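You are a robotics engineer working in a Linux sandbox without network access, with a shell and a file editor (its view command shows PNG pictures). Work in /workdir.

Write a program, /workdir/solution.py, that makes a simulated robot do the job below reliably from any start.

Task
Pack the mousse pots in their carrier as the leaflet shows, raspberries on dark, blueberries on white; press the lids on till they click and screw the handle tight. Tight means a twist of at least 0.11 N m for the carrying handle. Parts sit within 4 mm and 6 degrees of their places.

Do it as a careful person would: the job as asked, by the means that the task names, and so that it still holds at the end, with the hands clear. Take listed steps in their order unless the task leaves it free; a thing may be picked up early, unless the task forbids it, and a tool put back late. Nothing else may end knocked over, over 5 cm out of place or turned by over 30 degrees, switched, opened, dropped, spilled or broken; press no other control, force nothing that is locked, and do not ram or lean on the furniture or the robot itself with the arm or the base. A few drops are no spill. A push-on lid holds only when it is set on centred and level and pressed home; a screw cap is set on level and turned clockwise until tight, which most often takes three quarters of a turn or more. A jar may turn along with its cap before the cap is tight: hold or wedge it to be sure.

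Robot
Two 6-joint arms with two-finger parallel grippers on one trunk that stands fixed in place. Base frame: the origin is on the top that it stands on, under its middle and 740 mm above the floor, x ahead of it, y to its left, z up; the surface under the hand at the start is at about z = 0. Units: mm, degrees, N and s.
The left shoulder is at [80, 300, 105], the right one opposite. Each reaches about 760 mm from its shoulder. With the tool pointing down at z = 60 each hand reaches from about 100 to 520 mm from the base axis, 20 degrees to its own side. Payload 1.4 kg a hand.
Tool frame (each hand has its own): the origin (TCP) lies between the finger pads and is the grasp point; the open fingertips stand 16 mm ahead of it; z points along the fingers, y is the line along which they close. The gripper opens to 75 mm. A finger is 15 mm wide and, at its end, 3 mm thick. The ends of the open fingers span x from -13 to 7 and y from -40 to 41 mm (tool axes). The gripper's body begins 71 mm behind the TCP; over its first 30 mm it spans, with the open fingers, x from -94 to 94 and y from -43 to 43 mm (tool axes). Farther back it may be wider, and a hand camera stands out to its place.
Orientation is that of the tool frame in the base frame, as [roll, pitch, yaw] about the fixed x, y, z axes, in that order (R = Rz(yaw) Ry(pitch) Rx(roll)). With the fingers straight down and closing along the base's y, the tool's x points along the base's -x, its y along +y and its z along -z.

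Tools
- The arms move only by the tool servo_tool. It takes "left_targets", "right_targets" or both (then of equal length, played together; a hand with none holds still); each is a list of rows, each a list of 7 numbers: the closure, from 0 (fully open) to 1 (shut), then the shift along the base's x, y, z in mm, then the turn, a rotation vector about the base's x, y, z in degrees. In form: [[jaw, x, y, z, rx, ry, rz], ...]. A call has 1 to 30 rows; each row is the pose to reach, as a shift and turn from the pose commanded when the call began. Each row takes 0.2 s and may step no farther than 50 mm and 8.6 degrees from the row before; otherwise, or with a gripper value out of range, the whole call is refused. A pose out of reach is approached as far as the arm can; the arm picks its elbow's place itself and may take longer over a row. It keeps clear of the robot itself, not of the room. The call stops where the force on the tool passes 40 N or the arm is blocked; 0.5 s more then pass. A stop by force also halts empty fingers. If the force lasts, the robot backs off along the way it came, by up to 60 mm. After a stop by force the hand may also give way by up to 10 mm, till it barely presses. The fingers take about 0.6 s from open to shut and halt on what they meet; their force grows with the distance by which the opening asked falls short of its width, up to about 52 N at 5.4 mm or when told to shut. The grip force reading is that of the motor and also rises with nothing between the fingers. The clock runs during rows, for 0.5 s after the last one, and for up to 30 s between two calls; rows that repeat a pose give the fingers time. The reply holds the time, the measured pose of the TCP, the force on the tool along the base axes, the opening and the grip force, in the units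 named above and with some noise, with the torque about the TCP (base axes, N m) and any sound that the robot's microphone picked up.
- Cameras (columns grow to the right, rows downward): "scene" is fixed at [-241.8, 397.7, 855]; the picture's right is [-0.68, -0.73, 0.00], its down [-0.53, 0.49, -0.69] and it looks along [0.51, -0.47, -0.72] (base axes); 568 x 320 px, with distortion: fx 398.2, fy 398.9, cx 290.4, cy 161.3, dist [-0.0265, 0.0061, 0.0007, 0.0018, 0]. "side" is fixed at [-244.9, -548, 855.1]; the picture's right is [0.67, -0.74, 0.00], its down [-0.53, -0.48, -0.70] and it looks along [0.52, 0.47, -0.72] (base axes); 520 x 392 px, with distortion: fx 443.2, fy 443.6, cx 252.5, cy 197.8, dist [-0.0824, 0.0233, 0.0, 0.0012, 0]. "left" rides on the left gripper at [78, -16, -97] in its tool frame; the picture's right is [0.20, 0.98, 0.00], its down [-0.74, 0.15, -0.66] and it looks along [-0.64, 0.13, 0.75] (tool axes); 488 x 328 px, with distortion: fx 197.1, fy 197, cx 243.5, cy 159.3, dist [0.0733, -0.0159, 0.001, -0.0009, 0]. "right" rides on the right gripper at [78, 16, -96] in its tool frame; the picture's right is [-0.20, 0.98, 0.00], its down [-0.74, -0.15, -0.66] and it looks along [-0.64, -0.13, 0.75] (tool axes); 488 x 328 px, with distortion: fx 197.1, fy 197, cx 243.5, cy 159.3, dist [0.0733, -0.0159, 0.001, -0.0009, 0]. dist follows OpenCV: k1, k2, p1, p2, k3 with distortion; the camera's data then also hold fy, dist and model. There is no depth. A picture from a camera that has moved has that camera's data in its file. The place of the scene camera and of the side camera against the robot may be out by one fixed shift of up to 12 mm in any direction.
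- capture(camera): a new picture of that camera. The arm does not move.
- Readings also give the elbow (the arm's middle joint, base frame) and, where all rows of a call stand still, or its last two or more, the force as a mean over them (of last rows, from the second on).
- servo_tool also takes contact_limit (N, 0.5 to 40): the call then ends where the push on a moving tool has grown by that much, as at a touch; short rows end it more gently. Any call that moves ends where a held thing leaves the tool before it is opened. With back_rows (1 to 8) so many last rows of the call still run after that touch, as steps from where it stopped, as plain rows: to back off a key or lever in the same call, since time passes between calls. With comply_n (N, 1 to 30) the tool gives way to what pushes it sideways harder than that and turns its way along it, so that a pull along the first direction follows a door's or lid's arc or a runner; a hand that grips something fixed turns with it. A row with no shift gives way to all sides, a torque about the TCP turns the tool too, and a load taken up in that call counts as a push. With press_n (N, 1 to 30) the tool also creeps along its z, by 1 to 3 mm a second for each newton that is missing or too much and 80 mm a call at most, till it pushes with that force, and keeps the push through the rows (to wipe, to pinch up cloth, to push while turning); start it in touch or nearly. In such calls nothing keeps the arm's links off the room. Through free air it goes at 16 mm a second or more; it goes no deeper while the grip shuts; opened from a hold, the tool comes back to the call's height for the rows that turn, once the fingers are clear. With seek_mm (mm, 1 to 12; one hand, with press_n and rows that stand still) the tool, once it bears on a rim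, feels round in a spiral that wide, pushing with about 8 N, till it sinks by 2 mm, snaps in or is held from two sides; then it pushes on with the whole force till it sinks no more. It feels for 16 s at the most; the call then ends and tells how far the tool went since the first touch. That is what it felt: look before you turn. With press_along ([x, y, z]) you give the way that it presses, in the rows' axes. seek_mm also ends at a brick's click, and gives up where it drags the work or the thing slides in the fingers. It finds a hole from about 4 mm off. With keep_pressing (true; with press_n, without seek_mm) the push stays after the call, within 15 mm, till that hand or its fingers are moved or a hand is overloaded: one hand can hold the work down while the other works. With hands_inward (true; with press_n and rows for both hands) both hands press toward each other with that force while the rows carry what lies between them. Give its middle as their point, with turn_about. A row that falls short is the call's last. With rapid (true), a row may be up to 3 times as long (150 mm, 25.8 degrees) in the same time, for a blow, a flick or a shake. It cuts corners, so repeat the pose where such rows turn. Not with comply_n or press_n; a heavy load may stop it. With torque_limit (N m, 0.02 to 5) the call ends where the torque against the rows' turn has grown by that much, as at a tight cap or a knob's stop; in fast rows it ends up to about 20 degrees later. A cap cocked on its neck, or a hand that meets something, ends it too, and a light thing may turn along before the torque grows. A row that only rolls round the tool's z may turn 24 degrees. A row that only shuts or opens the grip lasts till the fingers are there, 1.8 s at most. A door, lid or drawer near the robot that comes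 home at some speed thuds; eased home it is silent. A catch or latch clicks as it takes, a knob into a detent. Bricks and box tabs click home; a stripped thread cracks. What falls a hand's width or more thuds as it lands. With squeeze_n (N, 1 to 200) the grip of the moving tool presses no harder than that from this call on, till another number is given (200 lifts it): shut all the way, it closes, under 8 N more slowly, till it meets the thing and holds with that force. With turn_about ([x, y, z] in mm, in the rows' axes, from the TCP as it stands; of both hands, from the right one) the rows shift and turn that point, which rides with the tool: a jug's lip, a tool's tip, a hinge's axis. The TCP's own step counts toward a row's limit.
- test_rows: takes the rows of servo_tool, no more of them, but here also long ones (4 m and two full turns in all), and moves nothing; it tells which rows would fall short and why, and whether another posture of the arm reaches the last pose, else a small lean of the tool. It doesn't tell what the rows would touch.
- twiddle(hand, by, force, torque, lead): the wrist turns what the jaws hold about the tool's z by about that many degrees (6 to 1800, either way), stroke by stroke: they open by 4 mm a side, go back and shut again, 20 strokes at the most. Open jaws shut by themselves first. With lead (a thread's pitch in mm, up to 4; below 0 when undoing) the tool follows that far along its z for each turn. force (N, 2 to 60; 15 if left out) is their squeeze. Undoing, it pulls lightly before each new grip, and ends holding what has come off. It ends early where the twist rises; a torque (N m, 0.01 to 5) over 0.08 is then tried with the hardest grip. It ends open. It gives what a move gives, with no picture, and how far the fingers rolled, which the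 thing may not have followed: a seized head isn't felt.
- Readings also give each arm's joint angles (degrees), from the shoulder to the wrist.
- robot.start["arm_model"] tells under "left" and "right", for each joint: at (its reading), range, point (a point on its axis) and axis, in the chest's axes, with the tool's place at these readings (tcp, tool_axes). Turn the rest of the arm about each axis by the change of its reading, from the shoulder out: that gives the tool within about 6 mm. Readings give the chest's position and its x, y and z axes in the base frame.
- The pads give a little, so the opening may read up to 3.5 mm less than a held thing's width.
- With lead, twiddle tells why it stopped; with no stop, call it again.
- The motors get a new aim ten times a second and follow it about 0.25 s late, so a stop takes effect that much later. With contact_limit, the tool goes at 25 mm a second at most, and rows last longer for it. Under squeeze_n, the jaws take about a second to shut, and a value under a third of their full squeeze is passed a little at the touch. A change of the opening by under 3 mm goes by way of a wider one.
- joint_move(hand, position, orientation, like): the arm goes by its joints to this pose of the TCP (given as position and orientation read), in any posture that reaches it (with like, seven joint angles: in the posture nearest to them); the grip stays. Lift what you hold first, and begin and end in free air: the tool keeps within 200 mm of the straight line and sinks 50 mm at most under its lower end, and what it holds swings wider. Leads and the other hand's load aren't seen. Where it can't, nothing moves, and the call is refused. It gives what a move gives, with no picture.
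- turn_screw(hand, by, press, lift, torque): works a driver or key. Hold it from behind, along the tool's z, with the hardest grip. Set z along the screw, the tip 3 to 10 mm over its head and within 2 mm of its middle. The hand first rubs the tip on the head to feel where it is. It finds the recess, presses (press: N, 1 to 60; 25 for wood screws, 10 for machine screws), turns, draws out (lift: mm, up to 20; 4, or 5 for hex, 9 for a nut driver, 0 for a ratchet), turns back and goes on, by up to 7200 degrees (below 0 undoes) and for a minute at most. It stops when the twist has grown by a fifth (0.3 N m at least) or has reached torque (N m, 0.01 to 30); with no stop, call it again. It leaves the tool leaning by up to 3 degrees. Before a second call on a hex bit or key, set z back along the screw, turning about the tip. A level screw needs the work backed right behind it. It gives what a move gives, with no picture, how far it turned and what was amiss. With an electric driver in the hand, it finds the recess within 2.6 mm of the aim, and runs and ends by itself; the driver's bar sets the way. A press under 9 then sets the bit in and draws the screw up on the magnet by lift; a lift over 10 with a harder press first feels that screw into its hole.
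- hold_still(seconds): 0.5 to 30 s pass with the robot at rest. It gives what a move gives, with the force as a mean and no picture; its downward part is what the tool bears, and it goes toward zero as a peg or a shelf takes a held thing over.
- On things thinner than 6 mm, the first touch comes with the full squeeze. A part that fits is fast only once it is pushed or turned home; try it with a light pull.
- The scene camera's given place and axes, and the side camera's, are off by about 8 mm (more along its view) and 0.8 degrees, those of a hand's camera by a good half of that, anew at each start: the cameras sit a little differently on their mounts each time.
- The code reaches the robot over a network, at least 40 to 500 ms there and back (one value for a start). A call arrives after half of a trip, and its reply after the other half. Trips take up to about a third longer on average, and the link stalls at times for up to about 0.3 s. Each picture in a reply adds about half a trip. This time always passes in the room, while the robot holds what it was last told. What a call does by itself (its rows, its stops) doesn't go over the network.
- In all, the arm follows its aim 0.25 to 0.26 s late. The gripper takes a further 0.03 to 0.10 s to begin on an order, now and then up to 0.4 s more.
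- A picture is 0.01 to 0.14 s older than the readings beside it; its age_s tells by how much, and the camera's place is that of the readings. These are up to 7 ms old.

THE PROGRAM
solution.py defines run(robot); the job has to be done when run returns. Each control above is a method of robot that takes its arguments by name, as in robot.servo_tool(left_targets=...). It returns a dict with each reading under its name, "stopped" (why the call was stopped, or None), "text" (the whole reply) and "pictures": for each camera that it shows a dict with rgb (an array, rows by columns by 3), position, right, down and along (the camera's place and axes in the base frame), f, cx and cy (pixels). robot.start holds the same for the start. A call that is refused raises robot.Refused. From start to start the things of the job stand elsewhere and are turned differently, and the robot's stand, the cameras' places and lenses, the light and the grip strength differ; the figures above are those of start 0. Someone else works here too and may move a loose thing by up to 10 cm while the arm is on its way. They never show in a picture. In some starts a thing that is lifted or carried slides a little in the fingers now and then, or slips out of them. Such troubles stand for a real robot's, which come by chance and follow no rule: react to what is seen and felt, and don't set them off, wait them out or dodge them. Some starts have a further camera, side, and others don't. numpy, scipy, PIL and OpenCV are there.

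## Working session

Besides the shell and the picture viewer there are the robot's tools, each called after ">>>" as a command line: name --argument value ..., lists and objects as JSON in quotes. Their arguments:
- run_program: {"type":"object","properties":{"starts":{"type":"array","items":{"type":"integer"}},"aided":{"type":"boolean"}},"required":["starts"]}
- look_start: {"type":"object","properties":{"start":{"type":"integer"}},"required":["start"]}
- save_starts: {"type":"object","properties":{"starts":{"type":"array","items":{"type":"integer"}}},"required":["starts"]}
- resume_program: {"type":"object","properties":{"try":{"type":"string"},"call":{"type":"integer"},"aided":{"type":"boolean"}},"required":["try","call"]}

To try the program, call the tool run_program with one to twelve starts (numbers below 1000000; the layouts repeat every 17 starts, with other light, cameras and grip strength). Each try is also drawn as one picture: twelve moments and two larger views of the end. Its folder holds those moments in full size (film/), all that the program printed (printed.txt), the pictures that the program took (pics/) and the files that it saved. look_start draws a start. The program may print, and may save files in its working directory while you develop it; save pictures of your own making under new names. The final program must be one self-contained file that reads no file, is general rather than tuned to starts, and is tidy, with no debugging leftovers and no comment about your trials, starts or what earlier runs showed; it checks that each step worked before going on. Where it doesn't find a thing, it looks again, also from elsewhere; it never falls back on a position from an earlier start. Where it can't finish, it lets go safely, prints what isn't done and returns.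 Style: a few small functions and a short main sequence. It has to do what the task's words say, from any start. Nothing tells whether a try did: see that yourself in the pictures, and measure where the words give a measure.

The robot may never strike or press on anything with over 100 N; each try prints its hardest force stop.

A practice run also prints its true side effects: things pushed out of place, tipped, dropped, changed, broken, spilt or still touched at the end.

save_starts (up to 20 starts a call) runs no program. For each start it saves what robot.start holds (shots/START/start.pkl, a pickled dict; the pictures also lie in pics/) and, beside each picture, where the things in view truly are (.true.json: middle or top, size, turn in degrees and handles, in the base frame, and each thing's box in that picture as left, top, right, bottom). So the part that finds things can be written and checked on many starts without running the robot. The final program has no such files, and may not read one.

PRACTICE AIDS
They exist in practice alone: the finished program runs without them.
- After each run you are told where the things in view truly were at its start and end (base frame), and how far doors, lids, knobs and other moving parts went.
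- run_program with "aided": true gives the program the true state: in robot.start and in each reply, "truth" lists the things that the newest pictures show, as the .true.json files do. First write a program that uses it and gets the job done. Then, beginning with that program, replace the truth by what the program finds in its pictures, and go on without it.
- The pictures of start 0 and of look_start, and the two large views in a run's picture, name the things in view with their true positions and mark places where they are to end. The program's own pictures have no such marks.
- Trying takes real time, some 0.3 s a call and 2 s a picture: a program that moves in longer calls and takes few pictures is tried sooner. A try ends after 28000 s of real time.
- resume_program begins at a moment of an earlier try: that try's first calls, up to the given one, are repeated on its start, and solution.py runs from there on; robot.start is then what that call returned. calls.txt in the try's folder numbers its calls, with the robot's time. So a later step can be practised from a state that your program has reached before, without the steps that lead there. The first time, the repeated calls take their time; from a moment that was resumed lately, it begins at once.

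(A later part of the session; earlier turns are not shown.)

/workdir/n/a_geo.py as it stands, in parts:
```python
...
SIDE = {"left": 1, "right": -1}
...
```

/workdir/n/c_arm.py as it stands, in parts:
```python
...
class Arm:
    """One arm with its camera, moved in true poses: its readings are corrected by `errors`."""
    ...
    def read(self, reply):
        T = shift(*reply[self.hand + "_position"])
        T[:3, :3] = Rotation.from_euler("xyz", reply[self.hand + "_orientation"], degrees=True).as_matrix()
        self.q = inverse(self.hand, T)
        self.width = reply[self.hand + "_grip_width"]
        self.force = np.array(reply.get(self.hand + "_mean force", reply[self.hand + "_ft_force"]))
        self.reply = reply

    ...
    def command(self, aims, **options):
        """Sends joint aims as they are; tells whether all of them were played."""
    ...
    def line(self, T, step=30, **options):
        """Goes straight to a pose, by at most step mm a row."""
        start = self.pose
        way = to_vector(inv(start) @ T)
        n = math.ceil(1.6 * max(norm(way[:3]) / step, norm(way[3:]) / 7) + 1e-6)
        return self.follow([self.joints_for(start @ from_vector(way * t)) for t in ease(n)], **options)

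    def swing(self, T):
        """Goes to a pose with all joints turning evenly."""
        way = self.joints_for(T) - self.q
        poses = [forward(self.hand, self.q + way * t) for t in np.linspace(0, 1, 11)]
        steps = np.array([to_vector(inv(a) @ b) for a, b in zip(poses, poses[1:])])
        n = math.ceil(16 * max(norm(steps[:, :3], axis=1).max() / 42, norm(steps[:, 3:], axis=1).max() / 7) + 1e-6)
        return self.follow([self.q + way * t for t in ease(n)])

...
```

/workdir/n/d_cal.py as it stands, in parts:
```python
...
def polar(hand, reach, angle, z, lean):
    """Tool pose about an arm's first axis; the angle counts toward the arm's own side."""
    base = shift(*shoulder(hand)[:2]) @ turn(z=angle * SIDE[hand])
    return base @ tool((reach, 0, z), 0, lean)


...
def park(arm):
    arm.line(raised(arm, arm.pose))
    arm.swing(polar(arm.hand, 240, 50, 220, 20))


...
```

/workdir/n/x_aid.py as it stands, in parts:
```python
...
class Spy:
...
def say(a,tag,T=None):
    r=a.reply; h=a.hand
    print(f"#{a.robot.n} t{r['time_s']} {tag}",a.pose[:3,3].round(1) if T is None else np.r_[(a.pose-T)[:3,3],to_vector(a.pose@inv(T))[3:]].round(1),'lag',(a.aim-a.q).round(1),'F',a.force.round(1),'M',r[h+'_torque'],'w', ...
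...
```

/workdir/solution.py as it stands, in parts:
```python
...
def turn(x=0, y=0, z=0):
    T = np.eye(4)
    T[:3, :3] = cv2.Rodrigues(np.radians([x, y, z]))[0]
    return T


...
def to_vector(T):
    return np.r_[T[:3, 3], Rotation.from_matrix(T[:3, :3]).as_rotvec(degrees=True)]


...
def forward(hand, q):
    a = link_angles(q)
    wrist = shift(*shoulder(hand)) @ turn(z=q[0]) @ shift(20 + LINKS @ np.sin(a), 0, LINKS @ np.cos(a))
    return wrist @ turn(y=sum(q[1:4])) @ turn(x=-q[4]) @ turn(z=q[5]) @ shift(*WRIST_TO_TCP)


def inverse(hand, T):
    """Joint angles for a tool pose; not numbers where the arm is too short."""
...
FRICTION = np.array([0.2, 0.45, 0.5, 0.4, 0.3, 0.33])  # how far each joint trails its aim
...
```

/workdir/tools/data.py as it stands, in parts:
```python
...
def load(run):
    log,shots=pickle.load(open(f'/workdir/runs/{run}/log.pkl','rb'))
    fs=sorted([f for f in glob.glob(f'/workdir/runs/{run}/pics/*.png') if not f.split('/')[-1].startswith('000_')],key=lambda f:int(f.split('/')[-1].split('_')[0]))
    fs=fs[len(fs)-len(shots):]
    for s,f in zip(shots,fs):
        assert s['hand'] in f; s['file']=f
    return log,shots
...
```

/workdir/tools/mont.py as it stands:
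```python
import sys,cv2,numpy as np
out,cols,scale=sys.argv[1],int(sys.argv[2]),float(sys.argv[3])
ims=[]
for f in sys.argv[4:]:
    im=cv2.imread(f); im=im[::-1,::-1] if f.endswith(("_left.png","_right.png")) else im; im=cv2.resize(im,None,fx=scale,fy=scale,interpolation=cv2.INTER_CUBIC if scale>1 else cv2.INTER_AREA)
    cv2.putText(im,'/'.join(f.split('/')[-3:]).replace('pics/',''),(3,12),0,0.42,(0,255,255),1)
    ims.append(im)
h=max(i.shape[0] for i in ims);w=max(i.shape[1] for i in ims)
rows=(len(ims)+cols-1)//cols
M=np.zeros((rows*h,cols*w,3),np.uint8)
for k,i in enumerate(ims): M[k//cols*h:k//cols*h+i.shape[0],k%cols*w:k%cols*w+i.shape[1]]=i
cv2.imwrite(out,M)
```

```bash
cd /workdir && head -32 runs/006_start12/printed.txt | cut -c1-220
```

```text
mount 0.4045504759467735
cal left 0.76 [ 4.  12.2 -0.9  2.7  0.5 -0.8]
cal left 0.75 [ 2.2 11.9 -4.6  2.5  1.1 -0.7]
cal left 0.82 [ 5.9 15.7  0.2  2.9  0.9 -0.4]
cal left 0.8 [ 4.7 12.9 -4.8  2.7  1.  -0.8]
cal left 0.71 [ 4.1 14.4 -2.6  2.4  1.3 -0.6]
cal left 0.73 [ 4.1 12.  -0.5  2.5  1.2 -0.9]
mount 0.4192140465257535
cal right 0.73 [-3.7 -1.5  0.1  0.5  2.  -1. ]
cal right 0.69 [-2.2 -4.8 -0.7  0.1  1.8 -0.9]
cal right 0.76 [-5.4 -2.6  0.3  0.2  2.4 -1.1]
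cal right 0.71 [-1.8 -3.8 -1.9  0.1  1.9 -0.9]
cal right 0.73 [-2.7 -3.1 -0.4  0.2  1.6 -0.9]
cal right 0.7 [-2.4 -3.9  0.5 -0.1  1.7 -1.2]
calib [ 1.7  0.6 -0.1  0.7 -0.1 -0.3 -0.9 -0.5 -0.2  0.8 -0.2  0.6 -0.5  0.3  0.6 -1.3  0.2  0.1  0.1 -0.4  0.3 -1.3  0.7 -0.3  0.2  0.2 -0.3 -0.2 -0.5  0.1  0.  -0.7 -0.1  0.   0.1 -1.  -0.  -0.1 -0.1
  0.2 -0.7 -1.4 -0.3] [0.76 0.74 0.46 0.46 0.48 0.76]
STATE 51
#54 t83.5 above [-1.6  0.5 -4.2  0.2 -0.2  0.7] lag [-0.1  1.  -0.8  0.6 -0.8  1. ] F [0.2 0.5 0. ] M [-0.02, -0.01, 0.0] w 75.0 g 0.0 
#55 t85.1 at [-1.1 -0.8 -4.   0.1  0.4  0.2] lag [ 0.4  0.1 -0.1  0.2 -0.5  0.8] F [-1.3 -0.8  0. ] M [0.0, 0.01, 0.02] w 75.0 g 0.1 
#60 t89.9 settled [-2.4 -0.1 -1.8 -0.1  0.5  0.1] lag [-0.2  0.5 -0.9  0.3  0.4  0.1] F [-0.9  0.5  0. ] M [0.01, -0.04, 0.02] w 75.0 g 0.1 
#61 t92.2 shut [-1.2  0.2 -1.5  0.1  0.6  0.1] lag [-0.2  0.1 -0.5  0.2  0.1  0.1] F [-0.5  0.2  0. ] M [-0.01, -0.04, 0.01] w 51.4 g 20.8 
   truth dark pot [0. 1.] [15.0, 73.0] tilt 0 yaw -45.0 {}
#63 t93.9 lifted [-2.1  0.1 -2.6  0.   0.7 -0.2] lag [-0.1 -0.6 -0.9  0.3 -0.   0.1] F [ 0.3  0.5 -1.7] M [0.0, 0.0, 0.01] w 51.4 g 20.2 
#66 t100.7 over [-1.7 -1.8  0.9 -0.   0.  -0.4] lag [ 0.1  0.2  0.7 -0.6  0.4 -0.4] F [ 1.2  0.1 -1.4] M [0.03, -0.04, 0.01] w 51.4 g 20.6 
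#69 t103.5 settled [-0.  -0.3  0.4 -0.1 -0.1  0.1] lag [ 0.2  0.5 -0.6  0.5  0.3 -0.2] F [-0.8  0.1 -1. ] M [-0.03, 0.0, -0.01] w 51.4 g 20.9 
   truth dark pot [ 0. -1.] [46.0, 105.0] tilt 1 yaw -88.0 {}
#71 t106.8 down [  1.4  -1.3 -17.7  -0.4  -0.8   0.1] lag [ 0.2  1.   1.4 -1.   0.   0. ] F [-1.1 -0.8  4. ] M [0.06, 0.12, -0.04] w 51.4 g 20.8 
   truth dark pot [1. 0.] [23.0, 81.0] tilt 0 yaw -88.0 {}
#73 t108.2 open [  1.7  -1.2 -20.8  -0.6  -0.8   0.1] lag [ 0.1  1.1  0.5 -0.   0.2 -0. ] F [ 0.2 -0.1  1.2] M [-0.03, 0.04, -0.02] w 68.4 g 0.1 
   truth dark pot [1. 0.] [23.0, 81.0] tilt 0 yaw -88.0 {}
#78 t115.7 above [ 0.5  0.3  0.8  0.1 -0.1  0.3] lag [ 0.2 -0.4  0.7 -0.5 -0.5  0.6] F [ 1.7 -0.9  0.7] M [0.01, 0.0, 0.01] w 75.0 g 0.0 
#79 t117.3 at [-0.9  0.6  0.1 -0.2 -0.1 -0.3] lag [-0.   0.8  0.1 -0.2 -0.  -0. ] F [0.  0.5 0.7] M [0.02, 0.02, -0.01] w 75.0 g 0.1 
```

```bash
cd /workdir && cat > n/e4.py <<'E'
def run(robot):
    robot=Spy(robot); arms=[Arm(robot,h) for h in SIDE]; L,R=arms; log=[]; rng=np.random.default_rng(1)
    for a in arms: park(a)
    L.swing(polar('left',400,-50,180,20))
    steps=[np.ones(6)*s for s in [.15]*10+[-.15]*16+[.15]*12]+[rng.normal(0,1,6)*rng.choice([.3,.6,1.2]) for _ in range(45)]
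    for d in steps:
        L.command([L.aim+d]*2); q1=L.q; F=L.force
        L.read(robot.hold_still(seconds=1)); log.append((L.aim,q1,L.q,F,L.force))
    pickle.dump(log,open('log.pkl','wb'))
E
cat > mk <<'E'
#!/bin/sh
cat n/a_geo.py n/b_vis.py n/c_arm.py n/d_cal.py n/x_aid.py n/$1.py > solution.py
E
chmod +x mk; ./mk e4
```

```text
(no output)
```

>>> run_program --starts '[12,4]' --aided true

```text
start 12: the program ran to its end; ended at 223 s after 171 calls; force stops 0; side effects: none; picture: runs/007_start12/film.png
truly, at the start (base frame, mm): pot carrier middle [333.0, -60.0, 33.0], turned -90.0 degrees; dark mousse pot middle [274.0, 294.0, 44.0], turned -45.0 degrees; raspberry middle [161.0, 110.0, 10.0], turned 22.0 degrees; white mousse pot middle [494.0, 14.0, 44.0], turned -54.0 degrees; blueberry middle [202.0, 328.0, 9.0], turned -114.0 degrees; white mousse pot middle [199.0, -16.0, 44.0], turned 159.0 degrees; blueberry middle [455.0, 287.0, 24.0], turned -21.0 degrees; dark mousse pot middle [379.0, 244.0, 44.0], turned 112.0 degrees; raspberry middle [180.0, 206.0, 10.0], turned 27.0 degrees; dome lid middle [316.0, -229.0, 31.0], turned 116.0 degrees; dome lid middle [455.0, -402.0, 31.0], turned 110.0 degrees; dome lid middle [234.0, -204.0, 31.0], turned 95.0 degrees; dome lid middle [250.0, -361.0, 31.0], turned -176.0 degrees; carrying handle middle [508.0, -334.0, 72.0], turned 178.0 degrees; maple board middle [353.0, -60.0, 8.0], turned -90.0 degrees; mousse pot leaflet middle [648.0, -53.0, 133.0], turned -91.0 degrees
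truly, at the end (base frame, mm): pot carrier middle [333.0, -60.0, 33.0], turned -90.0 degrees; dark mousse pot middle [274.0, 294.0, 44.0], turned -45.0 degrees; raspberry middle [161.0, 110.0, 10.0], turned 22.0 degrees; white mousse pot middle [494.0, 14.0, 44.0], turned -54.0 degrees; blueberry middle [202.0, 328.0, 9.0], turned -114.0 degrees; white mousse pot middle [199.0, -16.0, 44.0], turned 159.0 degrees; blueberry middle [455.0, 287.0, 24.0], turned -21.0 degrees; dark mousse pot middle [379.0, 244.0, 44.0], turned 112.0 degrees; raspberry middle [180.0, 206.0, 10.0], turned 27.0 degrees; dome lid middle [316.0, -229.0, 31.0], turned 116.0 degrees; dome lid middle [455.0, -402.0, 31.0], turned 110.0 degrees; dome lid middle [234.0, -204.0, 31.0], turned 95.0 degrees; dome lid middle [250.0, -361.0, 31.0], turned -176.0 degrees; maple board middle [353.0, -60.0, 8.0], turned -90.0 degrees; mousse pot leaflet middle [648.0, -53.0, 133.0], turned -91.0 degrees

start 4: the program ran to its end; ended at 255 s after 171 calls; force stops 0; side effects: none; picture: runs/007_start4/film.png
truly, at the start (base frame, mm): pot carrier middle [409.0, -57.0, 33.0], turned -101.0 degrees; dark mousse pot middle [486.0, -212.0, 44.0], turned -176.0 degrees; raspberry middle [263.0, 19.0, 25.0], turned 86.0 degrees; white mousse pot middle [467.0, 120.0, 44.0], turned 113.0 degrees; blueberry middle [494.0, 210.0, 24.0], turned -177.0 degrees; white mousse pot middle [379.0, 287.0, 44.0], turned 130.0 degrees; blueberry middle [197.0, 164.0, 24.0], turned -97.0 degrees; dark mousse pot middle [289.0, 99.0, 44.0], turned 29.0 degrees; raspberry middle [273.0, -101.0, 25.0], turned -63.0 degrees; dome lid middle [267.0, -323.0, 31.0], turned 30.0 degrees;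 dome lid middle [558.0, -337.0, 16.0], turned -2.0 degrees; dome lid middle [242.0, -408.0, 31.0], turned 29.0 degrees; dome lid middle [195.0, -69.0, 31.0], turned -143.0 degrees; carrying handle middle [475.0, -383.0, 72.0], turned 119.0 degrees; maple board middle [353.0, -60.0, 8.0], turned -90.0 degrees; mousse pot leaflet middle [633.0, -23.0, 133.0], turned -91.0 degrees
truly, at the end (base frame, mm): pot carrier middle [409.0, -57.0, 33.0], turned -101.0 degrees; dark mousse pot middle [486.0, -212.0, 44.0], turned -176.0 degrees; raspberry middle [263.0, 19.0, 25.0], turned 86.0 degrees; white mousse pot middle [467.0, 120.0, 44.0], turned 113.0 degrees; blueberry middle [494.0, 210.0, 24.0], turned -177.0 degrees; white mousse pot middle [379.0, 287.0, 44.0], turned 130.0 degrees; blueberry middle [197.0, 164.0, 24.0], turned -97.0 degrees; dark mousse pot middle [289.0, 99.0, 44.0], turned 29.0 degrees; raspberry middle [273.0, -101.0, 25.0], turned -63.0 degrees; dome lid middle [267.0, -323.0, 31.0], turned 30.0 degrees; dome lid middle [558.0, -337.0, 16.0], turned -2.0 degrees; dome lid middle [242.0, -408.0, 31.0], turned 29.0 degrees; dome lid middle [195.0, -69.0, 31.0], turned -143.0 degrees; carrying handle middle [475.0, -383.0, 72.0], turned 119.0 degrees; maple board middle [353.0, -60.0, 8.0], turned -90.0 degrees; mousse pot leaflet middle [633.0, -23.0, 133.0], turned -91.0 degrees
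```

```bash
cd /workdir && cat tools/plot.py; python3 -c "import matplotlib" 
```

```text
import json,sys,glob,cv2,numpy as np
ims=[]
for s in range(17):
    T={}
    for f in glob.glob(f'shots/{s}/pics/*.true.json'):
        for t in json.load(open(f))['things']: T[(t['name'],tuple(t['centre']))]=t
    k=0.36
    im=np.full((int(780*k),int(1500*k),3),200,np.uint8)
    P=lambda x,y:(int((750-y)*k),int((750-x)*k))
    for (n,c),t in sorted(T.items(),key=lambda a:-a[1]['size'][0]):
        if n in('pot carrier','maple board','mousse pot leaflet'):
            a=np.radians(t['yaw']);u=np.array([np.cos(a),np.sin(a)]);v=np.array([-u[1],u[0]])
            pts=[P(*(np.array(c[:2])+u*i*t['size'][0]/2+v*j*t['size'][1]/2)) for i,j in((1,1),(1,-1),(-1,-1),(-1,1))]
            cv2.fillPoly(im,[np.array(pts)],{'pot carrier':(30,50,90),'maple board':(130,190,220),'mousse pot leaflet':(240,240,240)}[n])
        else:
            col={'dark mousse pot':(20,30,50),'white mousse pot':(255,255,255),'raspberry':(0,0,255),'blueberry':(255,0,0),'dome lid':(150,150,100),'carrying handle':(0,140,255)}[n]
            cv2.circle(im,P(*c[:2]),int(t['size'][0]/2*k),col,-1)
            if t['tilt']>4 and 'berry' not in n: cv2.putText(im,str(t['tilt']),P(c[0]-20,c[1]-30),0,0.4,(200,0,200),1)
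    for y in(300,-300): cv2.circle(im,P(60,y),int(35*k),(0,0,0),2)
    cv2.putText(im,str(s),(3,15),0,0.6,(0,0,0),2); im[-1]=0; im[:,-1]=0
    ims.append(im)
ims.append(ims[0]*0)
cv2.imwrite('v/lay.png',np.vstack([np.hstack(ims[i:i+3]) for i in range(0,18,3)]))Traceback (most recent call last):
  File "<string>", line 1, in <module>
    import matplotlib
ModuleNotFoundError: No module named 'matplotlib'
```

```bash
cd /workdir && rm -f v/*.png; cat > tools/k2.py <<'E'
import pickle,numpy as np,cv2
ims=[]
for run in('007_start12','007_start4'):
    L=np.array([l[:3] for l in pickle.load(open(f'runs/{run}/log.pkl','rb'))]); col=[]
    for j in range(6):
        im=np.full((200,760,3),255,np.uint8); a=L[:,:,j]
        for y in(-1,-.5,0,.5,1): cv2.line(im,(0,int(100-y*75)),(760,int(100-y*75)),(200,200,200) if y else (0,0,0))
        for y,c in((a[:,0]-a[:,1],(0,0,255)),(a[:,0]-a[:,2],(255,0,0)),(np.r_[0,np.diff(a[:,2])],(0,160,0))):
            P=np.c_[np.arange(len(y))*9+4,100-y*75].astype('i4'); cv2.polylines(im,[P],False,c); [cv2.circle(im,tuple(map(int,p)),2,c,-1) for p in P]
        col.append(im)
    ims.append(np.vstack(col))
cv2.imwrite('v/a.png',np.hstack(ims))
E
python3 tools/k2.py
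```

```text
(no output)
```

View /workdir/v/a.png

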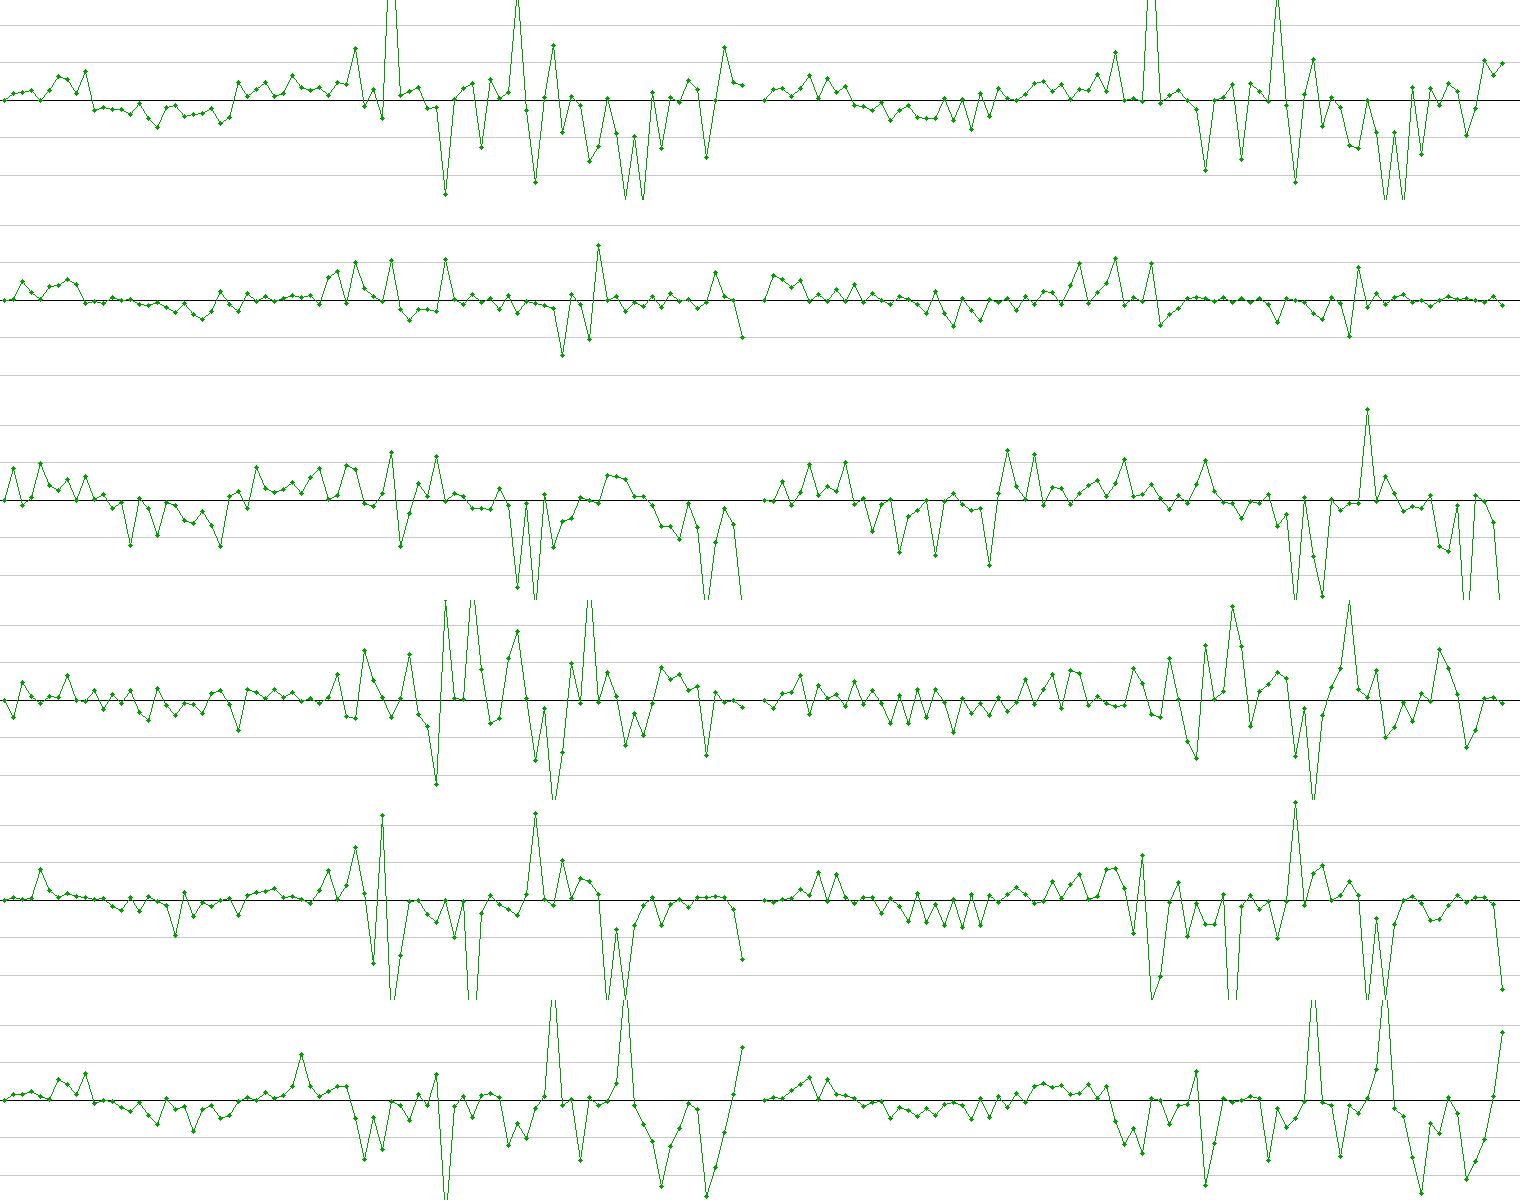

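```bash
cd /workdir && python3 - <<'E'
import pickle,numpy as np
np.set_printoptions(suppress=True,linewidth=200,precision=2)
L=np.array([l[:3] for l in pickle.load(open('runs/007_start12/log.pkl','rb'))])
print(L.shape)
for l in L[:40]: print(l[0]-l[1],l[2]-l[1])
E
```

```text
(83, 3, 6)
[  2.82  13.75 -17.88   7.04 -12.42   8.1 ] [ 0.   -0.    0.03 -0.02  0.    0.  ]
[  2.88  13.89 -18.15   7.42 -12.31   8.17] [ 0.   -0.    0.03 -0.02  0.    0.  ]
[  2.94  13.88 -18.04   7.47 -12.18   8.26] [ 0.02  0.07 -0.08  0.11 -0.02  0.01]
[  2.95  13.82 -17.78   7.44 -12.04   8.3 ] [ 0.01 -0.02  0.05 -0.03 -0.    0.01]
[  3.1   13.99 -18.17   7.66 -12.29   8.39] [0. 0. 0. 0. 0. 0.]
[  3.12  13.96 -18.21   7.78 -12.23   8.45] [ 0.    0.   -0.    0.02  0.03 -0.09]
[  2.91  13.93 -18.2    7.89 -12.04   8.37] [-0.05  0.02 -0.01  0.02  0.12 -0.05]
[  2.92  13.89 -18.44   7.82 -12.09   8.34] [ 0.09  0.11 -0.12  0.12 -0.01 -0.02]
[  2.91  13.73 -18.14   7.83 -11.98   8.45] [ 0.01  0.01  0.01 -0.02 -0.    0.01]
[  2.66  13.92 -18.29   8.   -11.86   8.24] [ 0.   -0.    0.03 -0.02  0.    0.  ]
[  2.65  13.79 -18.47   7.75 -12.01   8.13] [0. 0. 0. 0. 0. 0.]
[  2.61  13.69 -18.69   7.72 -12.18   7.98] [0. 0. 0. 0. 0. 0.]
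[  2.59  13.51 -18.75   7.52 -12.24   7.85] [ 0.    0.   -0.03  0.02  0.    0.  ]
[  2.56  13.37 -18.86   7.42 -12.24   7.81] [ 0.    0.   -0.03  0.02  0.    0.  ]
[  2.58  13.14 -18.3    7.01 -12.4    7.81] [-0.02 -0.07  0.08 -0.1   0.02 -0.01]
[  2.5   13.12 -18.57   7.16 -12.41   7.7 ] [ 0.    0.   -0.03  0.02  0.    0.  ]
[  2.59  13.04 -18.58   7.27 -12.62   7.76] [0. 0. 0. 0. 0. 0.]
[  2.81  12.92 -18.28   6.99 -12.75   7.93] [ 0.    0.   -0.03  0.02  0.    0.  ]
[  2.74  12.79 -18.32   6.81 -12.81   7.75] [-0.02 -0.07  0.05 -0.08  0.02 -0.01]
[  2.67  12.9  -18.49   6.98 -12.5    7.73] [-0.01  0.02 -0.05  0.03  0.   -0.01]
[  2.73  12.71 -18.24   6.74 -12.73   7.67] [-0.02 -0.07  0.08 -0.11  0.02 -0.01]
[  2.76  12.85 -18.18   6.76 -12.77   7.92] [-0.03  0.02 -0.03  0.   -0.09 -0.03]
[  2.82  12.97 -18.2    6.81 -12.8    7.91] [-0.01  0.02 -0.05  0.03  0.   -0.01]
[  2.79  12.96 -17.99   6.57 -12.86   7.85] [ 0.    0.01 -0.03  0.02  0.    0.  ]
[  2.94  12.71 -17.55   6.29 -12.99   7.94] [-0.01  0.02 -0.05  0.03  0.   -0.01]
[  3.04  12.59 -17.7    6.18 -13.16   8.01] [0. 0. 0. 0. 0. 0.]
[  2.95  12.79 -17.52   6.59 -12.79   8.19] [-0.01 -0.1   0.14 -0.14  0.02 -0.  ]
[  3.08  13.04 -17.52   6.87 -12.75   8.32] [ 0.02  0.08 -0.12  0.13 -0.02  0.01]
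[  3.09  13.11 -17.69   6.81 -12.68   8.48] [ 0.01 -0.01 -0.01  0.02 -0.    0.01]
[  3.05  13.21 -17.65   6.89 -12.66   8.57] [ 0.05 -0.02  0.04 -0.04 -0.02  0.04]
[  3.11  13.4  -17.64   6.94 -12.64   8.65] [0. 0. 0. 0. 0. 0.]
[  3.17  13.52 -17.6    7.03 -12.52   8.74] [ 0.   -0.    0.03 -0.02  0.    0.  ]
[  2.99  13.61 -17.68   7.08 -12.42   8.71] [ 0.   -0.    0.03 -0.02  0.    0.  ]
[  2.97  13.72 -17.62   7.26 -12.27   8.25] [ 0.   -0.    0.03 -0.02  0.    0.  ]
[  3.02  13.89 -17.88   7.52 -12.1    8.23] [ 0.02  0.07 -0.08  0.11 -0.02  0.01]
[  2.93  14.07 -18.08   7.63 -11.9    8.17] [-0.05  0.03 -0.01  0.02  0.16 -0.15]
[  3.08  13.86 -17.88   7.7  -12.31   8.37] [ 0.01 -0.02  0.05 -0.03 -0.    0.01]
[  3.    13.63 -17.79   7.51 -12.16   8.34] [ 0.01 -0.02  0.05 -0.03 -0.    0.01]
[  2.91  13.94 -18.17   7.34 -12.09   8.31] [ 0.02 -0.01  0.03 -0.03 -0.01  0.02]
[  2.89  13.88 -18.23   7.64 -12.13   7.65] [ 0.   -0.    0.03 -0.02  0.    0.  ]
```

```bash
cd /workdir && head -8 runs/007_start12/calls.txt; python3 - <<'E'
exec(open('solution.py').read())
L=np.array([l[:3] for l in pickle.load(open('runs/007_start12/log.pkl','rb'))])
print(L[0]); print(forward('left',L[0,0]),forward('left',L[0,1]))
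L=np.array([l[:3] for l in pickle.load(open('runs/007_start4/log.pkl','rb'))])
print(L[0]); print(forward('left',L[0,1]))
E
```

```text
1 1.4 s servo_tool
2 4.3 s servo_tool
3 5.7 s servo_tool
4 8.7 s servo_tool
5 14.4 s servo_tool
6 15.4 s servo_tool
7 17.1 s hold_still
8 18.1 s servo_tool
[[-50.05  22.14  65.67  72.19   0.45  -0.18]
 [-52.87   8.4   83.55  65.15  12.87  -8.28]
 [-52.87   8.39  83.58  65.12  12.87  -8.28]]
[[ -0.61   0.76   0.23 319.59]
 [  0.72   0.65  -0.26  -8.09]
 [ -0.34   0.01  -0.94 177.92]
 [  0.     0.     0.     1.  ]] [[ -0.65   0.64   0.41 300.6 ]
 [  0.63   0.76  -0.17  33.4 ]
 [ -0.41   0.15  -0.9  182.  ]
 [  0.     0.     0.     1.  ]]
[[-50.05  22.14  65.67  72.19   0.45  -0.18]
 [-52.73  13.37  76.92  68.42   9.15  -6.69]
 [-52.73  13.37  76.92  68.42   9.15  -6.69]]
[[ -0.65   0.68   0.34 302.5 ]
 [  0.66   0.73  -0.19  16.6 ]
 [ -0.38   0.1   -0.92 182.  ]
 [  0.     0.     0.     1.  ]]
```

```bash
cd /workdir && cat > n/e5.py <<'E'
def run(robot):
    robot=Spy(robot); arms=[Arm(robot,h) for h in SIDE]; L,R=arms
    for a in arms: park(a); say(a,'park',polar(a.hand,240,50,220,20)); a.read(robot.hold_still(seconds=1)); say(a,'park',polar(a.hand,240,50,220,20))
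    for G in(polar('left',400,-50,180,20),polar('left',300,20,180,20),polar('left',400,-50,180,20)):
        L.swing(G); say(L,'x',G); L.read(robot.hold_still(seconds=1)); say(L,'x',G)
E
./mk e5
```

```text
(no output)
```

>>> run_program --starts '[12]' --aided true

```text
start 12: the program ran to its end; ended at 31 s after 12 calls; force stops 0; side effects: none; picture: runs/008_start12/film.png
truly, at the start (base frame, mm): pot carrier middle [333.0, -60.0, 33.0], turned -90.0 degrees; dark mousse pot middle [274.0, 294.0, 44.0], turned -45.0 degrees; raspberry middle [161.0, 110.0, 10.0], turned 22.0 degrees; white mousse pot middle [494.0, 14.0, 44.0], turned -54.0 degrees; blueberry middle [202.0, 328.0, 9.0], turned -114.0 degrees; white mousse pot middle [199.0, -16.0, 44.0], turned 159.0 degrees; blueberry middle [455.0, 287.0, 24.0], turned -21.0 degrees; dark mousse pot middle [379.0, 244.0, 44.0], turned 112.0 degrees; raspberry middle [180.0, 206.0, 10.0], turned 27.0 degrees; dome lid middle [316.0, -229.0, 31.0], turned 116.0 degrees; dome lid middle [455.0, -402.0, 31.0], turned 110.0 degrees; dome lid middle [234.0, -204.0, 31.0], turned 95.0 degrees; dome lid middle [250.0, -361.0, 31.0], turned -176.0 degrees; carrying handle middle [508.0, -334.0, 72.0], turned 178.0 degrees; maple board middle [353.0, -60.0, 8.0], turned -90.0 degrees; mousse pot leaflet middle [648.0, -53.0, 133.0], turned -91.0 degrees
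truly, at the end (base frame, mm): pot carrier middle [333.0, -60.0, 33.0], turned -90.0 degrees; dark mousse pot middle [274.0, 294.0, 44.0], turned -45.0 degrees; raspberry middle [161.0, 110.0, 10.0], turned 22.0 degrees; white mousse pot middle [494.0, 14.0, 44.0], turned -54.0 degrees; blueberry middle [202.0, 328.0, 9.0], turned -114.0 degrees; white mousse pot middle [199.0, -16.0, 44.0], turned 159.0 degrees; blueberry middle [455.0, 287.0, 24.0], turned -21.0 degrees; dark mousse pot middle [379.0, 244.0, 44.0], turned 112.0 degrees; raspberry middle [180.0, 206.0, 10.0], turned 27.0 degrees; dome lid middle [316.0, -229.0, 31.0], turned 116.0 degrees; dome lid middle [455.0, -402.0, 31.0], turned 110.0 degrees; dome lid middle [234.0, -204.0, 31.0], turned 95.0 degrees; dome lid middle [250.0, -361.0, 31.0], turned -176.0 degrees; maple board middle [353.0, -60.0, 8.0], turned -90.0 degrees; mousse pot leaflet middle [648.0, -53.0, 133.0], turned -91.0 degrees
#2 t4.3 park [ 17.3 -42.6   5.   -7.4  -4.7 -10. ] lag [ 3.9  0.7  0.8 -4.5 10.3 -3. ] F [  9.4 -15.3   1.5] M [1.16, 0.67, -1.02] w 73.6 g 0.0 
#3 t5.9 park [ 16.8 -42.7   5.   -7.4  -4.7  -9.9] lag [ 3.8  0.8  0.7 -4.5 10.3 -2.9] F [  9.2 -14.5   1.9] M [1.21, 0.65, -0.91] w 73.5 g 0.0 
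#5 t10.2 park [-1.  -0.5  1.6 -0.8  0.3  0.1] lag [-0.5 -0.2  0.6 -0.4  0.5 -0.2] F [0.5 0.6 0. ] M [0.01, 0.03, -0.01] w 75.0 g 0.0 
#6 t11.8 park [-1.  -0.5  1.5 -0.8  0.3  0.1] lag [-0.5 -0.2  0.6 -0.4  0.5 -0.2] F [ 0.5 -0.3  0.4] M [0.01, 0.01, -0.01] w 75.0 g 0.1 
#7 t17.5 x [-17.4  40.8   1.2   2.8  -9.    9.3] lag [  2.6  13.6 -18.1   6.6 -12.2   7.8] F [-0.3  1.5 -0.8] M [0.02, -0.02, -0.03] w 75.0 g 0.0 
#8 t19.1 x [-17.5  40.6   0.9   2.8  -9.    9.3] lag [  2.6  13.6 -18.2   6.7 -12.2   7.8] F [-0.3  0.9 -0.7] M [-0.01, 0.01, -0.02] w 75.0 g 0.1 
#9 t23.0 x [-2.1 -4.2 -1.   0.3 -0.4  0.5] lag [ 1.   0.8 -1.   1.2 -0.8  1.5] F [-0.8 -0.7 -0.2] M [-0.04, -0.03, 0.06] w 75.0 g 0.1 
#10 t24.6 x [-2.1 -4.1 -1.   0.3 -0.4  0.5] lag [ 0.9  0.8 -1.   1.2 -0.8  1.5] F [ 0.3 -0.1  0.1] M [-0.01, -0.02, -0.01] w 75.0 g 0.0 
#11 t28.9 x [-2.5  0.2  0.6 -0.4 -0.  -0.5] lag [-0.   1.2 -1.5  0.9 -0.   0.1] F [ 0.2 -0.2 -1.1] M [0.0, -0.01, 0.0] w 75.0 g 0.0 
#12 t30.5 x [-2.5  0.2  0.7 -0.4 -0.  -0.5] lag [-0.   1.2 -1.4  0.9 -0.   0.1] F [-0.5  0.8 -0.8] M [-0.03, -0.02, -0.01] w 75.0 g 0.0
```

```bash
cd /workdir && rm -f v/*.png; ls runs/008_start12/film; python3 tools/mont.py v/a.png 4 0.72 $(for n in 0 1 2 3 4 5 6 7 8 9 10 11 12 13 14 15; do echo shots/$n/pics/000_side.png; done); python3 tools/mont.py v/b.png 2 1 $(ls runs/008_start12/film/*.png | sed -n '3p;4p')
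```

```text
00_0s.png
01_6s.png
02_6s.png
03_12s.png
04_12s.png
05_18s.png
06_18s.png
07_23s.png
08_23s.png
09_29s.png
10_29s.png
11_31s.png
```

View /workdir/v/a.png

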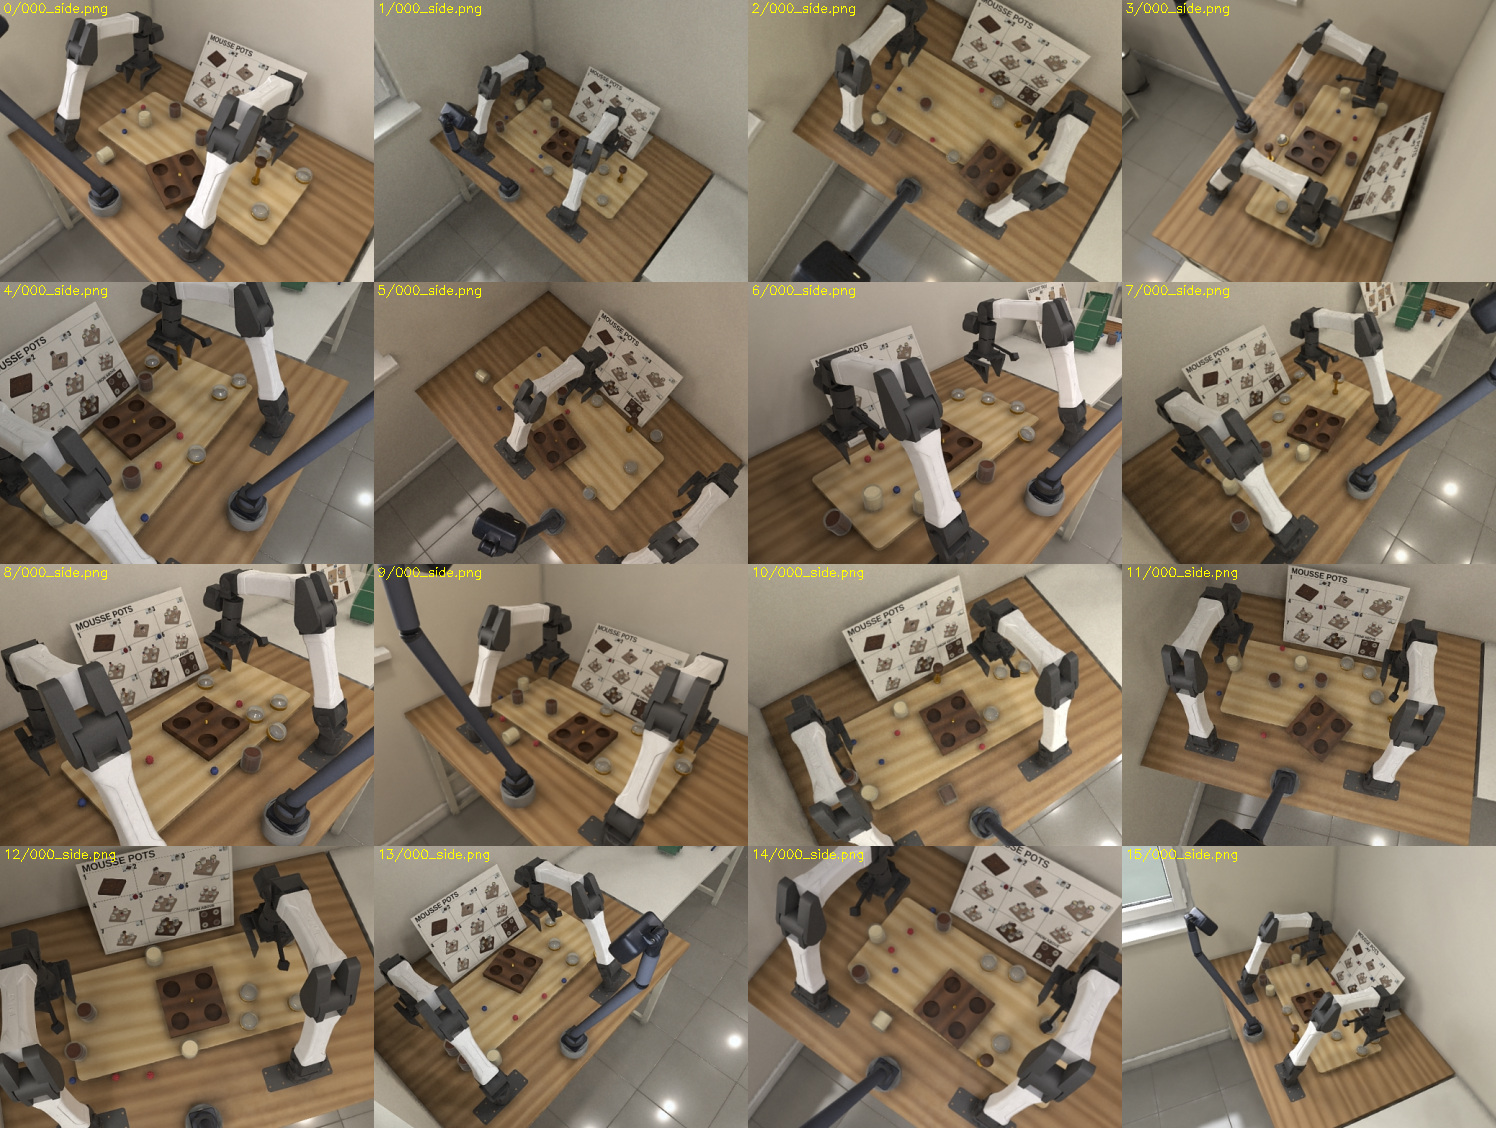

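View /workdir/v/b.png

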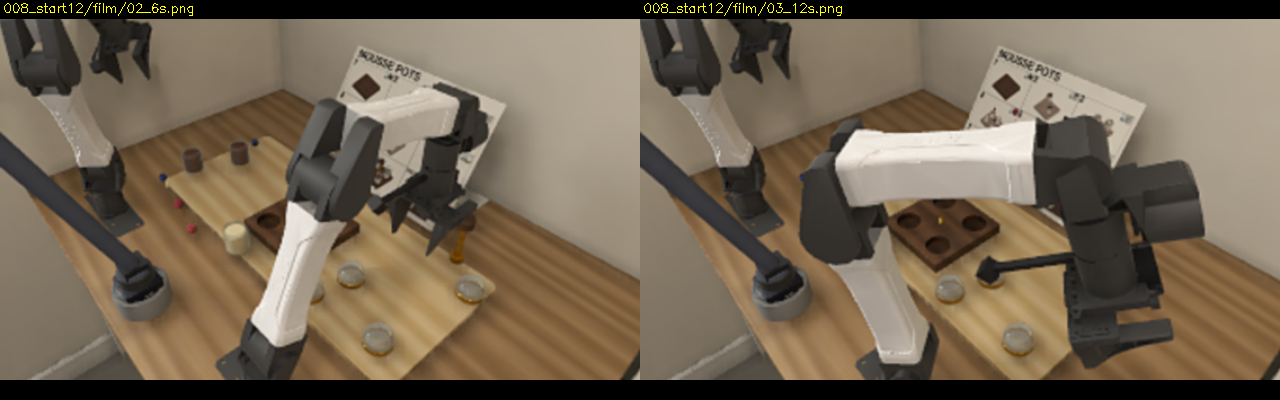

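```bash
cd /workdir
cat > tools/k2.py <<'E'
exec(open('solution.py').read())
for run in('007_start12','007_start4'):
    L=np.array([l[:3] for l in pickle.load(open(f'runs/{run}/log.pkl','rb'))]); h='left'
    A=[forward(h,q) for q in L[:,0]]; M=[forward(h,q) for q in L[:,2]]
    def sim(x):
        Q=[]
        for a in A:
            T=turn(*x[3:6])@a@inv(A[0])@M[0]; T[:3,3]=a[:3,3]-A[0][:3,3]+M[0][:3,3]+x[:3]; Q.append(inverse(h,T))
        return np.array(Q)
    def res(x):
        Q=sim(x); o=[]
        for i in range(1,len(Q)):
            q=np.clip(L[i-1,2],Q[i]-x[6:12],Q[i]+x[6:12]); T=forward(h,q); o.append(np.r_[(T-M[i])[:3,3],to_vector(T@inv(M[i]))[3:]*2])
        return np.ravel(o)
    x=least_squares(res,np.r_[np.zeros(6),FRICTION]).x; print(x,res(x).reshape(-1,6).std(0))
    Q=sim(x); print((np.array([forward(h,q)[:3,3] for q in Q])-[m[:3,3] for m in M])[:38].T.round(1))
    print((Q-L[:,2])[:38].T.round(1))
E
python3 tools/k2.py
```

```text
[-0.12 -0.56 -3.68  0.47  0.35  0.02  0.15  0.49  0.33  0.2   0.25  0.33] [0.52 0.54 0.83 0.32 0.26 0.24]
[[-0.1  0.2  0.6  0.6  1.2  1.3  0.5  0.7  0.6 -0.2  0.3  0.   0.2  0.3 -0.4 -0.8 -1.2 -0.6 -0.8 -0.6 -1.1 -0.8 -1.  -1.2 -1.2 -0.8 -1.3 -0.9  0.  -0.4  0.3  0.8  0.4  0.   0.7  1.   0.3  0.4]
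 [-0.6  0.4  1.3  2.2  2.1  2.5  2.5  1.3  2.7  1.8  0.2 -0.9 -1.9 -2.6 -2.2 -3.  -2.5 -1.7 -2.7 -2.4 -2.5 -1.9 -1.9 -2.5 -1.5 -2.  -0.1  1.2  0.7  0.7  1.2  2.   1.3  1.9  2.3  2.   2.9  2.6]
 [-3.7 -3.5 -4.1 -5.2 -4.7 -4.5 -4.4 -3.  -3.6 -4.2 -2.4 -0.7  0.8  2.3  1.2  2.7  3.4  2.8  3.8  4.4  4.4  3.6  3.   2.3  1.8  3.7  1.1 -0.8 -0.4 -1.3 -2.7 -3.6 -3.9 -5.1 -5.  -5.2 -5.4 -4.4]]
[[-0.1  0.   0.1  0.1  0.3  0.4  0.2  0.1  0.2  0.  -0.  -0.1 -0.2 -0.2 -0.2 -0.3 -0.3 -0.1 -0.1 -0.2 -0.2 -0.2 -0.2 -0.2 -0.1 -0.  -0.1  0.   0.1  0.   0.2  0.2  0.1  0.1  0.2  0.2  0.3  0.2]
 [ 0.5  0.6  0.5  0.5  0.7  0.6  0.6  0.4  0.4  0.5  0.4  0.3  0.2  0.  -0.1 -0.2 -0.3 -0.4 -0.4 -0.4 -0.4 -0.4 -0.3 -0.2 -0.5 -0.6 -0.3 -0.2 -0.1  0.   0.2  0.3  0.4  0.5  0.5  0.7  0.6  0.3]
 [ 0.2 -0.1  0.2  0.4  0.1  0.1  0.2  0.1  0.3  0.2  0.  -0.3 -0.4 -0.5 -0.1 -0.3 -0.4 -0.1 -0.3 -0.4 -0.4 -0.2 -0.3 -0.2  0.3 -0.   0.1  0.4  0.2  0.2  0.3  0.4  0.4  0.5  0.4  0.2  0.3  0.5]
 [-0.   0.3  0.1  0.1  0.3  0.3  0.4  0.1  0.2  0.3  0.1  0.1 -0.  -0.1 -0.3 -0.2  0.  -0.2 -0.2 -0.1 -0.1 -0.2 -0.1 -0.2 -0.4 -0.5  0.  -0.  -0.1  0.  -0.   0.  -0.   0.1  0.2  0.3  0.3  0.1]
 [ 0.   0.1  0.2  0.3  0.   0.   0.1  0.1  0.2  0.3  0.2  0.   0.   0.  -0.1 -0.1 -0.2 -0.3 -0.4 -0.  -0.2 -0.1 -0.2 -0.2 -0.3 -0.4 -0.1 -0.1 -0.1 -0.1 -0.1 -0.   0.   0.2  0.3  0.3  0.   0.1]
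 [-0.1  0.   0.1  0.2  0.3  0.5  0.4  0.4  0.5  0.3  0.2  0.  -0.2 -0.2 -0.3 -0.4 -0.4 -0.2 -0.4 -0.5 -0.6 -0.3 -0.4 -0.5 -0.4 -0.4 -0.2 -0.   0.2  0.3  0.4  0.5  0.5  0.1  0.1  0.2  0.3  0.3]]
[ 1.52 -1.8  -4.01  0.37  0.31  0.03  0.14  0.6   0.28  0.15  0.31  0.23] [0.62 0.58 1.06 0.35 0.31 0.22]
[[ 1.5  1.   1.3  1.5  1.8  1.   1.3  0.8  0.4  0.9  1.1  0.9  0.3  0.   0.  -1.  -1.8 -1.2 -0.4 -0.7 -0.7 -0.7 -0.7 -0.  -0.6 -2.3 -2.1 -0.7 -0.   0.8  1.4  0.9  1.4  1.   1.8  1.6  1.7  1.1]
 [-1.8  0.1  0.6  2.   1.6  1.1  1.4  1.2  1.5  1.4 -0.5 -1.8 -2.2 -3.2 -2.8 -2.  -1.2 -2.2 -1.6 -0.5 -1.6 -1.3 -2.2 -1.4 -2.6 -0.5  0.2  0.6  1.5  1.9  1.3  1.7  0.9  1.5  1.9  1.4  2.1  1.6]
 [-4.  -4.1 -2.9 -4.  -3.5 -3.2 -4.2 -5.2 -5.7 -5.1 -2.3 -0.7 -0.4  1.1  2.4  1.1  1.8  2.6  3.3  2.2  3.   2.8  4.6  4.7  4.3  1.5 -0.1  1.4 -0.5 -1.9 -1.1 -2.6 -2.7 -4.3 -5.  -3.2 -4.4 -4.3]]
[[ 0.   0.1  0.1  0.2  0.2  0.   0.2  0.1  0.1  0.1  0.  -0.1 -0.1 -0.2 -0.1 -0.1 -0.2 -0.2 -0.1 -0.  -0.2 -0.1 -0.3 -0.  -0.3 -0.2 -0.2 -0.1  0.1  0.2  0.1  0.   0.1  0.1  0.2  0.2  0.3  0.1]
 [ 0.8  0.7  0.5  0.5  0.4  0.5  0.6  0.7  0.7  0.9  0.6  0.5  0.2  0.1  0.  -0.2 -0.3 -0.4 -0.3 -0.6 -0.6 -0.3 -0.5 -0.5 -0.3 -0.5 -0.3 -0.2  0.1  0.2  0.4  0.4  0.4  0.6  0.6  0.2  0.4  0.5]
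 [-0.2 -0.  -0.1  0.2  0.3  0.   0.1  0.1  0.2 -0.1 -0.2 -0.4 -0.2 -0.3 -0.5 -0.   0.  -0.  -0.2  0.3  0.2 -0.1 -0.3 -0.3 -0.4  0.3  0.4 -0.  -0.   0.2 -0.3  0.   0.   0.1  0.3  0.4  0.4  0.3]
 [-0.1  0.1  0.1  0.1 -0.1  0.2  0.1  0.2  0.2  0.4  0.   0.  -0.2 -0.3 -0.1 -0.2 -0.  -0.3 -0.2 -0.4 -0.5 -0.1 -0.3 -0.2 -0.2 -0.1 -0.1  0.2  0.3  0.2  0.3  0.3  0.1  0.3 -0.  -0.3 -0.1 -0. ]
 [-0.   0.1  0.3  0.3  0.3  0.4  0.2  0.3  0.1  0.2  0.1 -0.1 -0.2 -0.2 -0.3 -0.3 -0.2 -0.4 -0.2 -0.3 -0.  -0.2  0.1 -0.1  0.1 -0.1  0.1  0.1  0.1  0.1  0.3  0.4  0.3  0.4  0.3  0.1  0.2  0.3]
 [-0.   0.1  0.3  0.3  0.3  0.1  0.3  0.2  0.3  0.4  0.2  0.1 -0.  -0.2 -0.1 -0.1 -0.2 -0.1 -0.2 -0.1 -0.2 -0.3 -0.4 -0.3 -0.5 -0.4 -0.3 -0.1  0.   0.2  0.2  0.1  0.1  0.1  0.2  0.3  0.2  0.4]]
```

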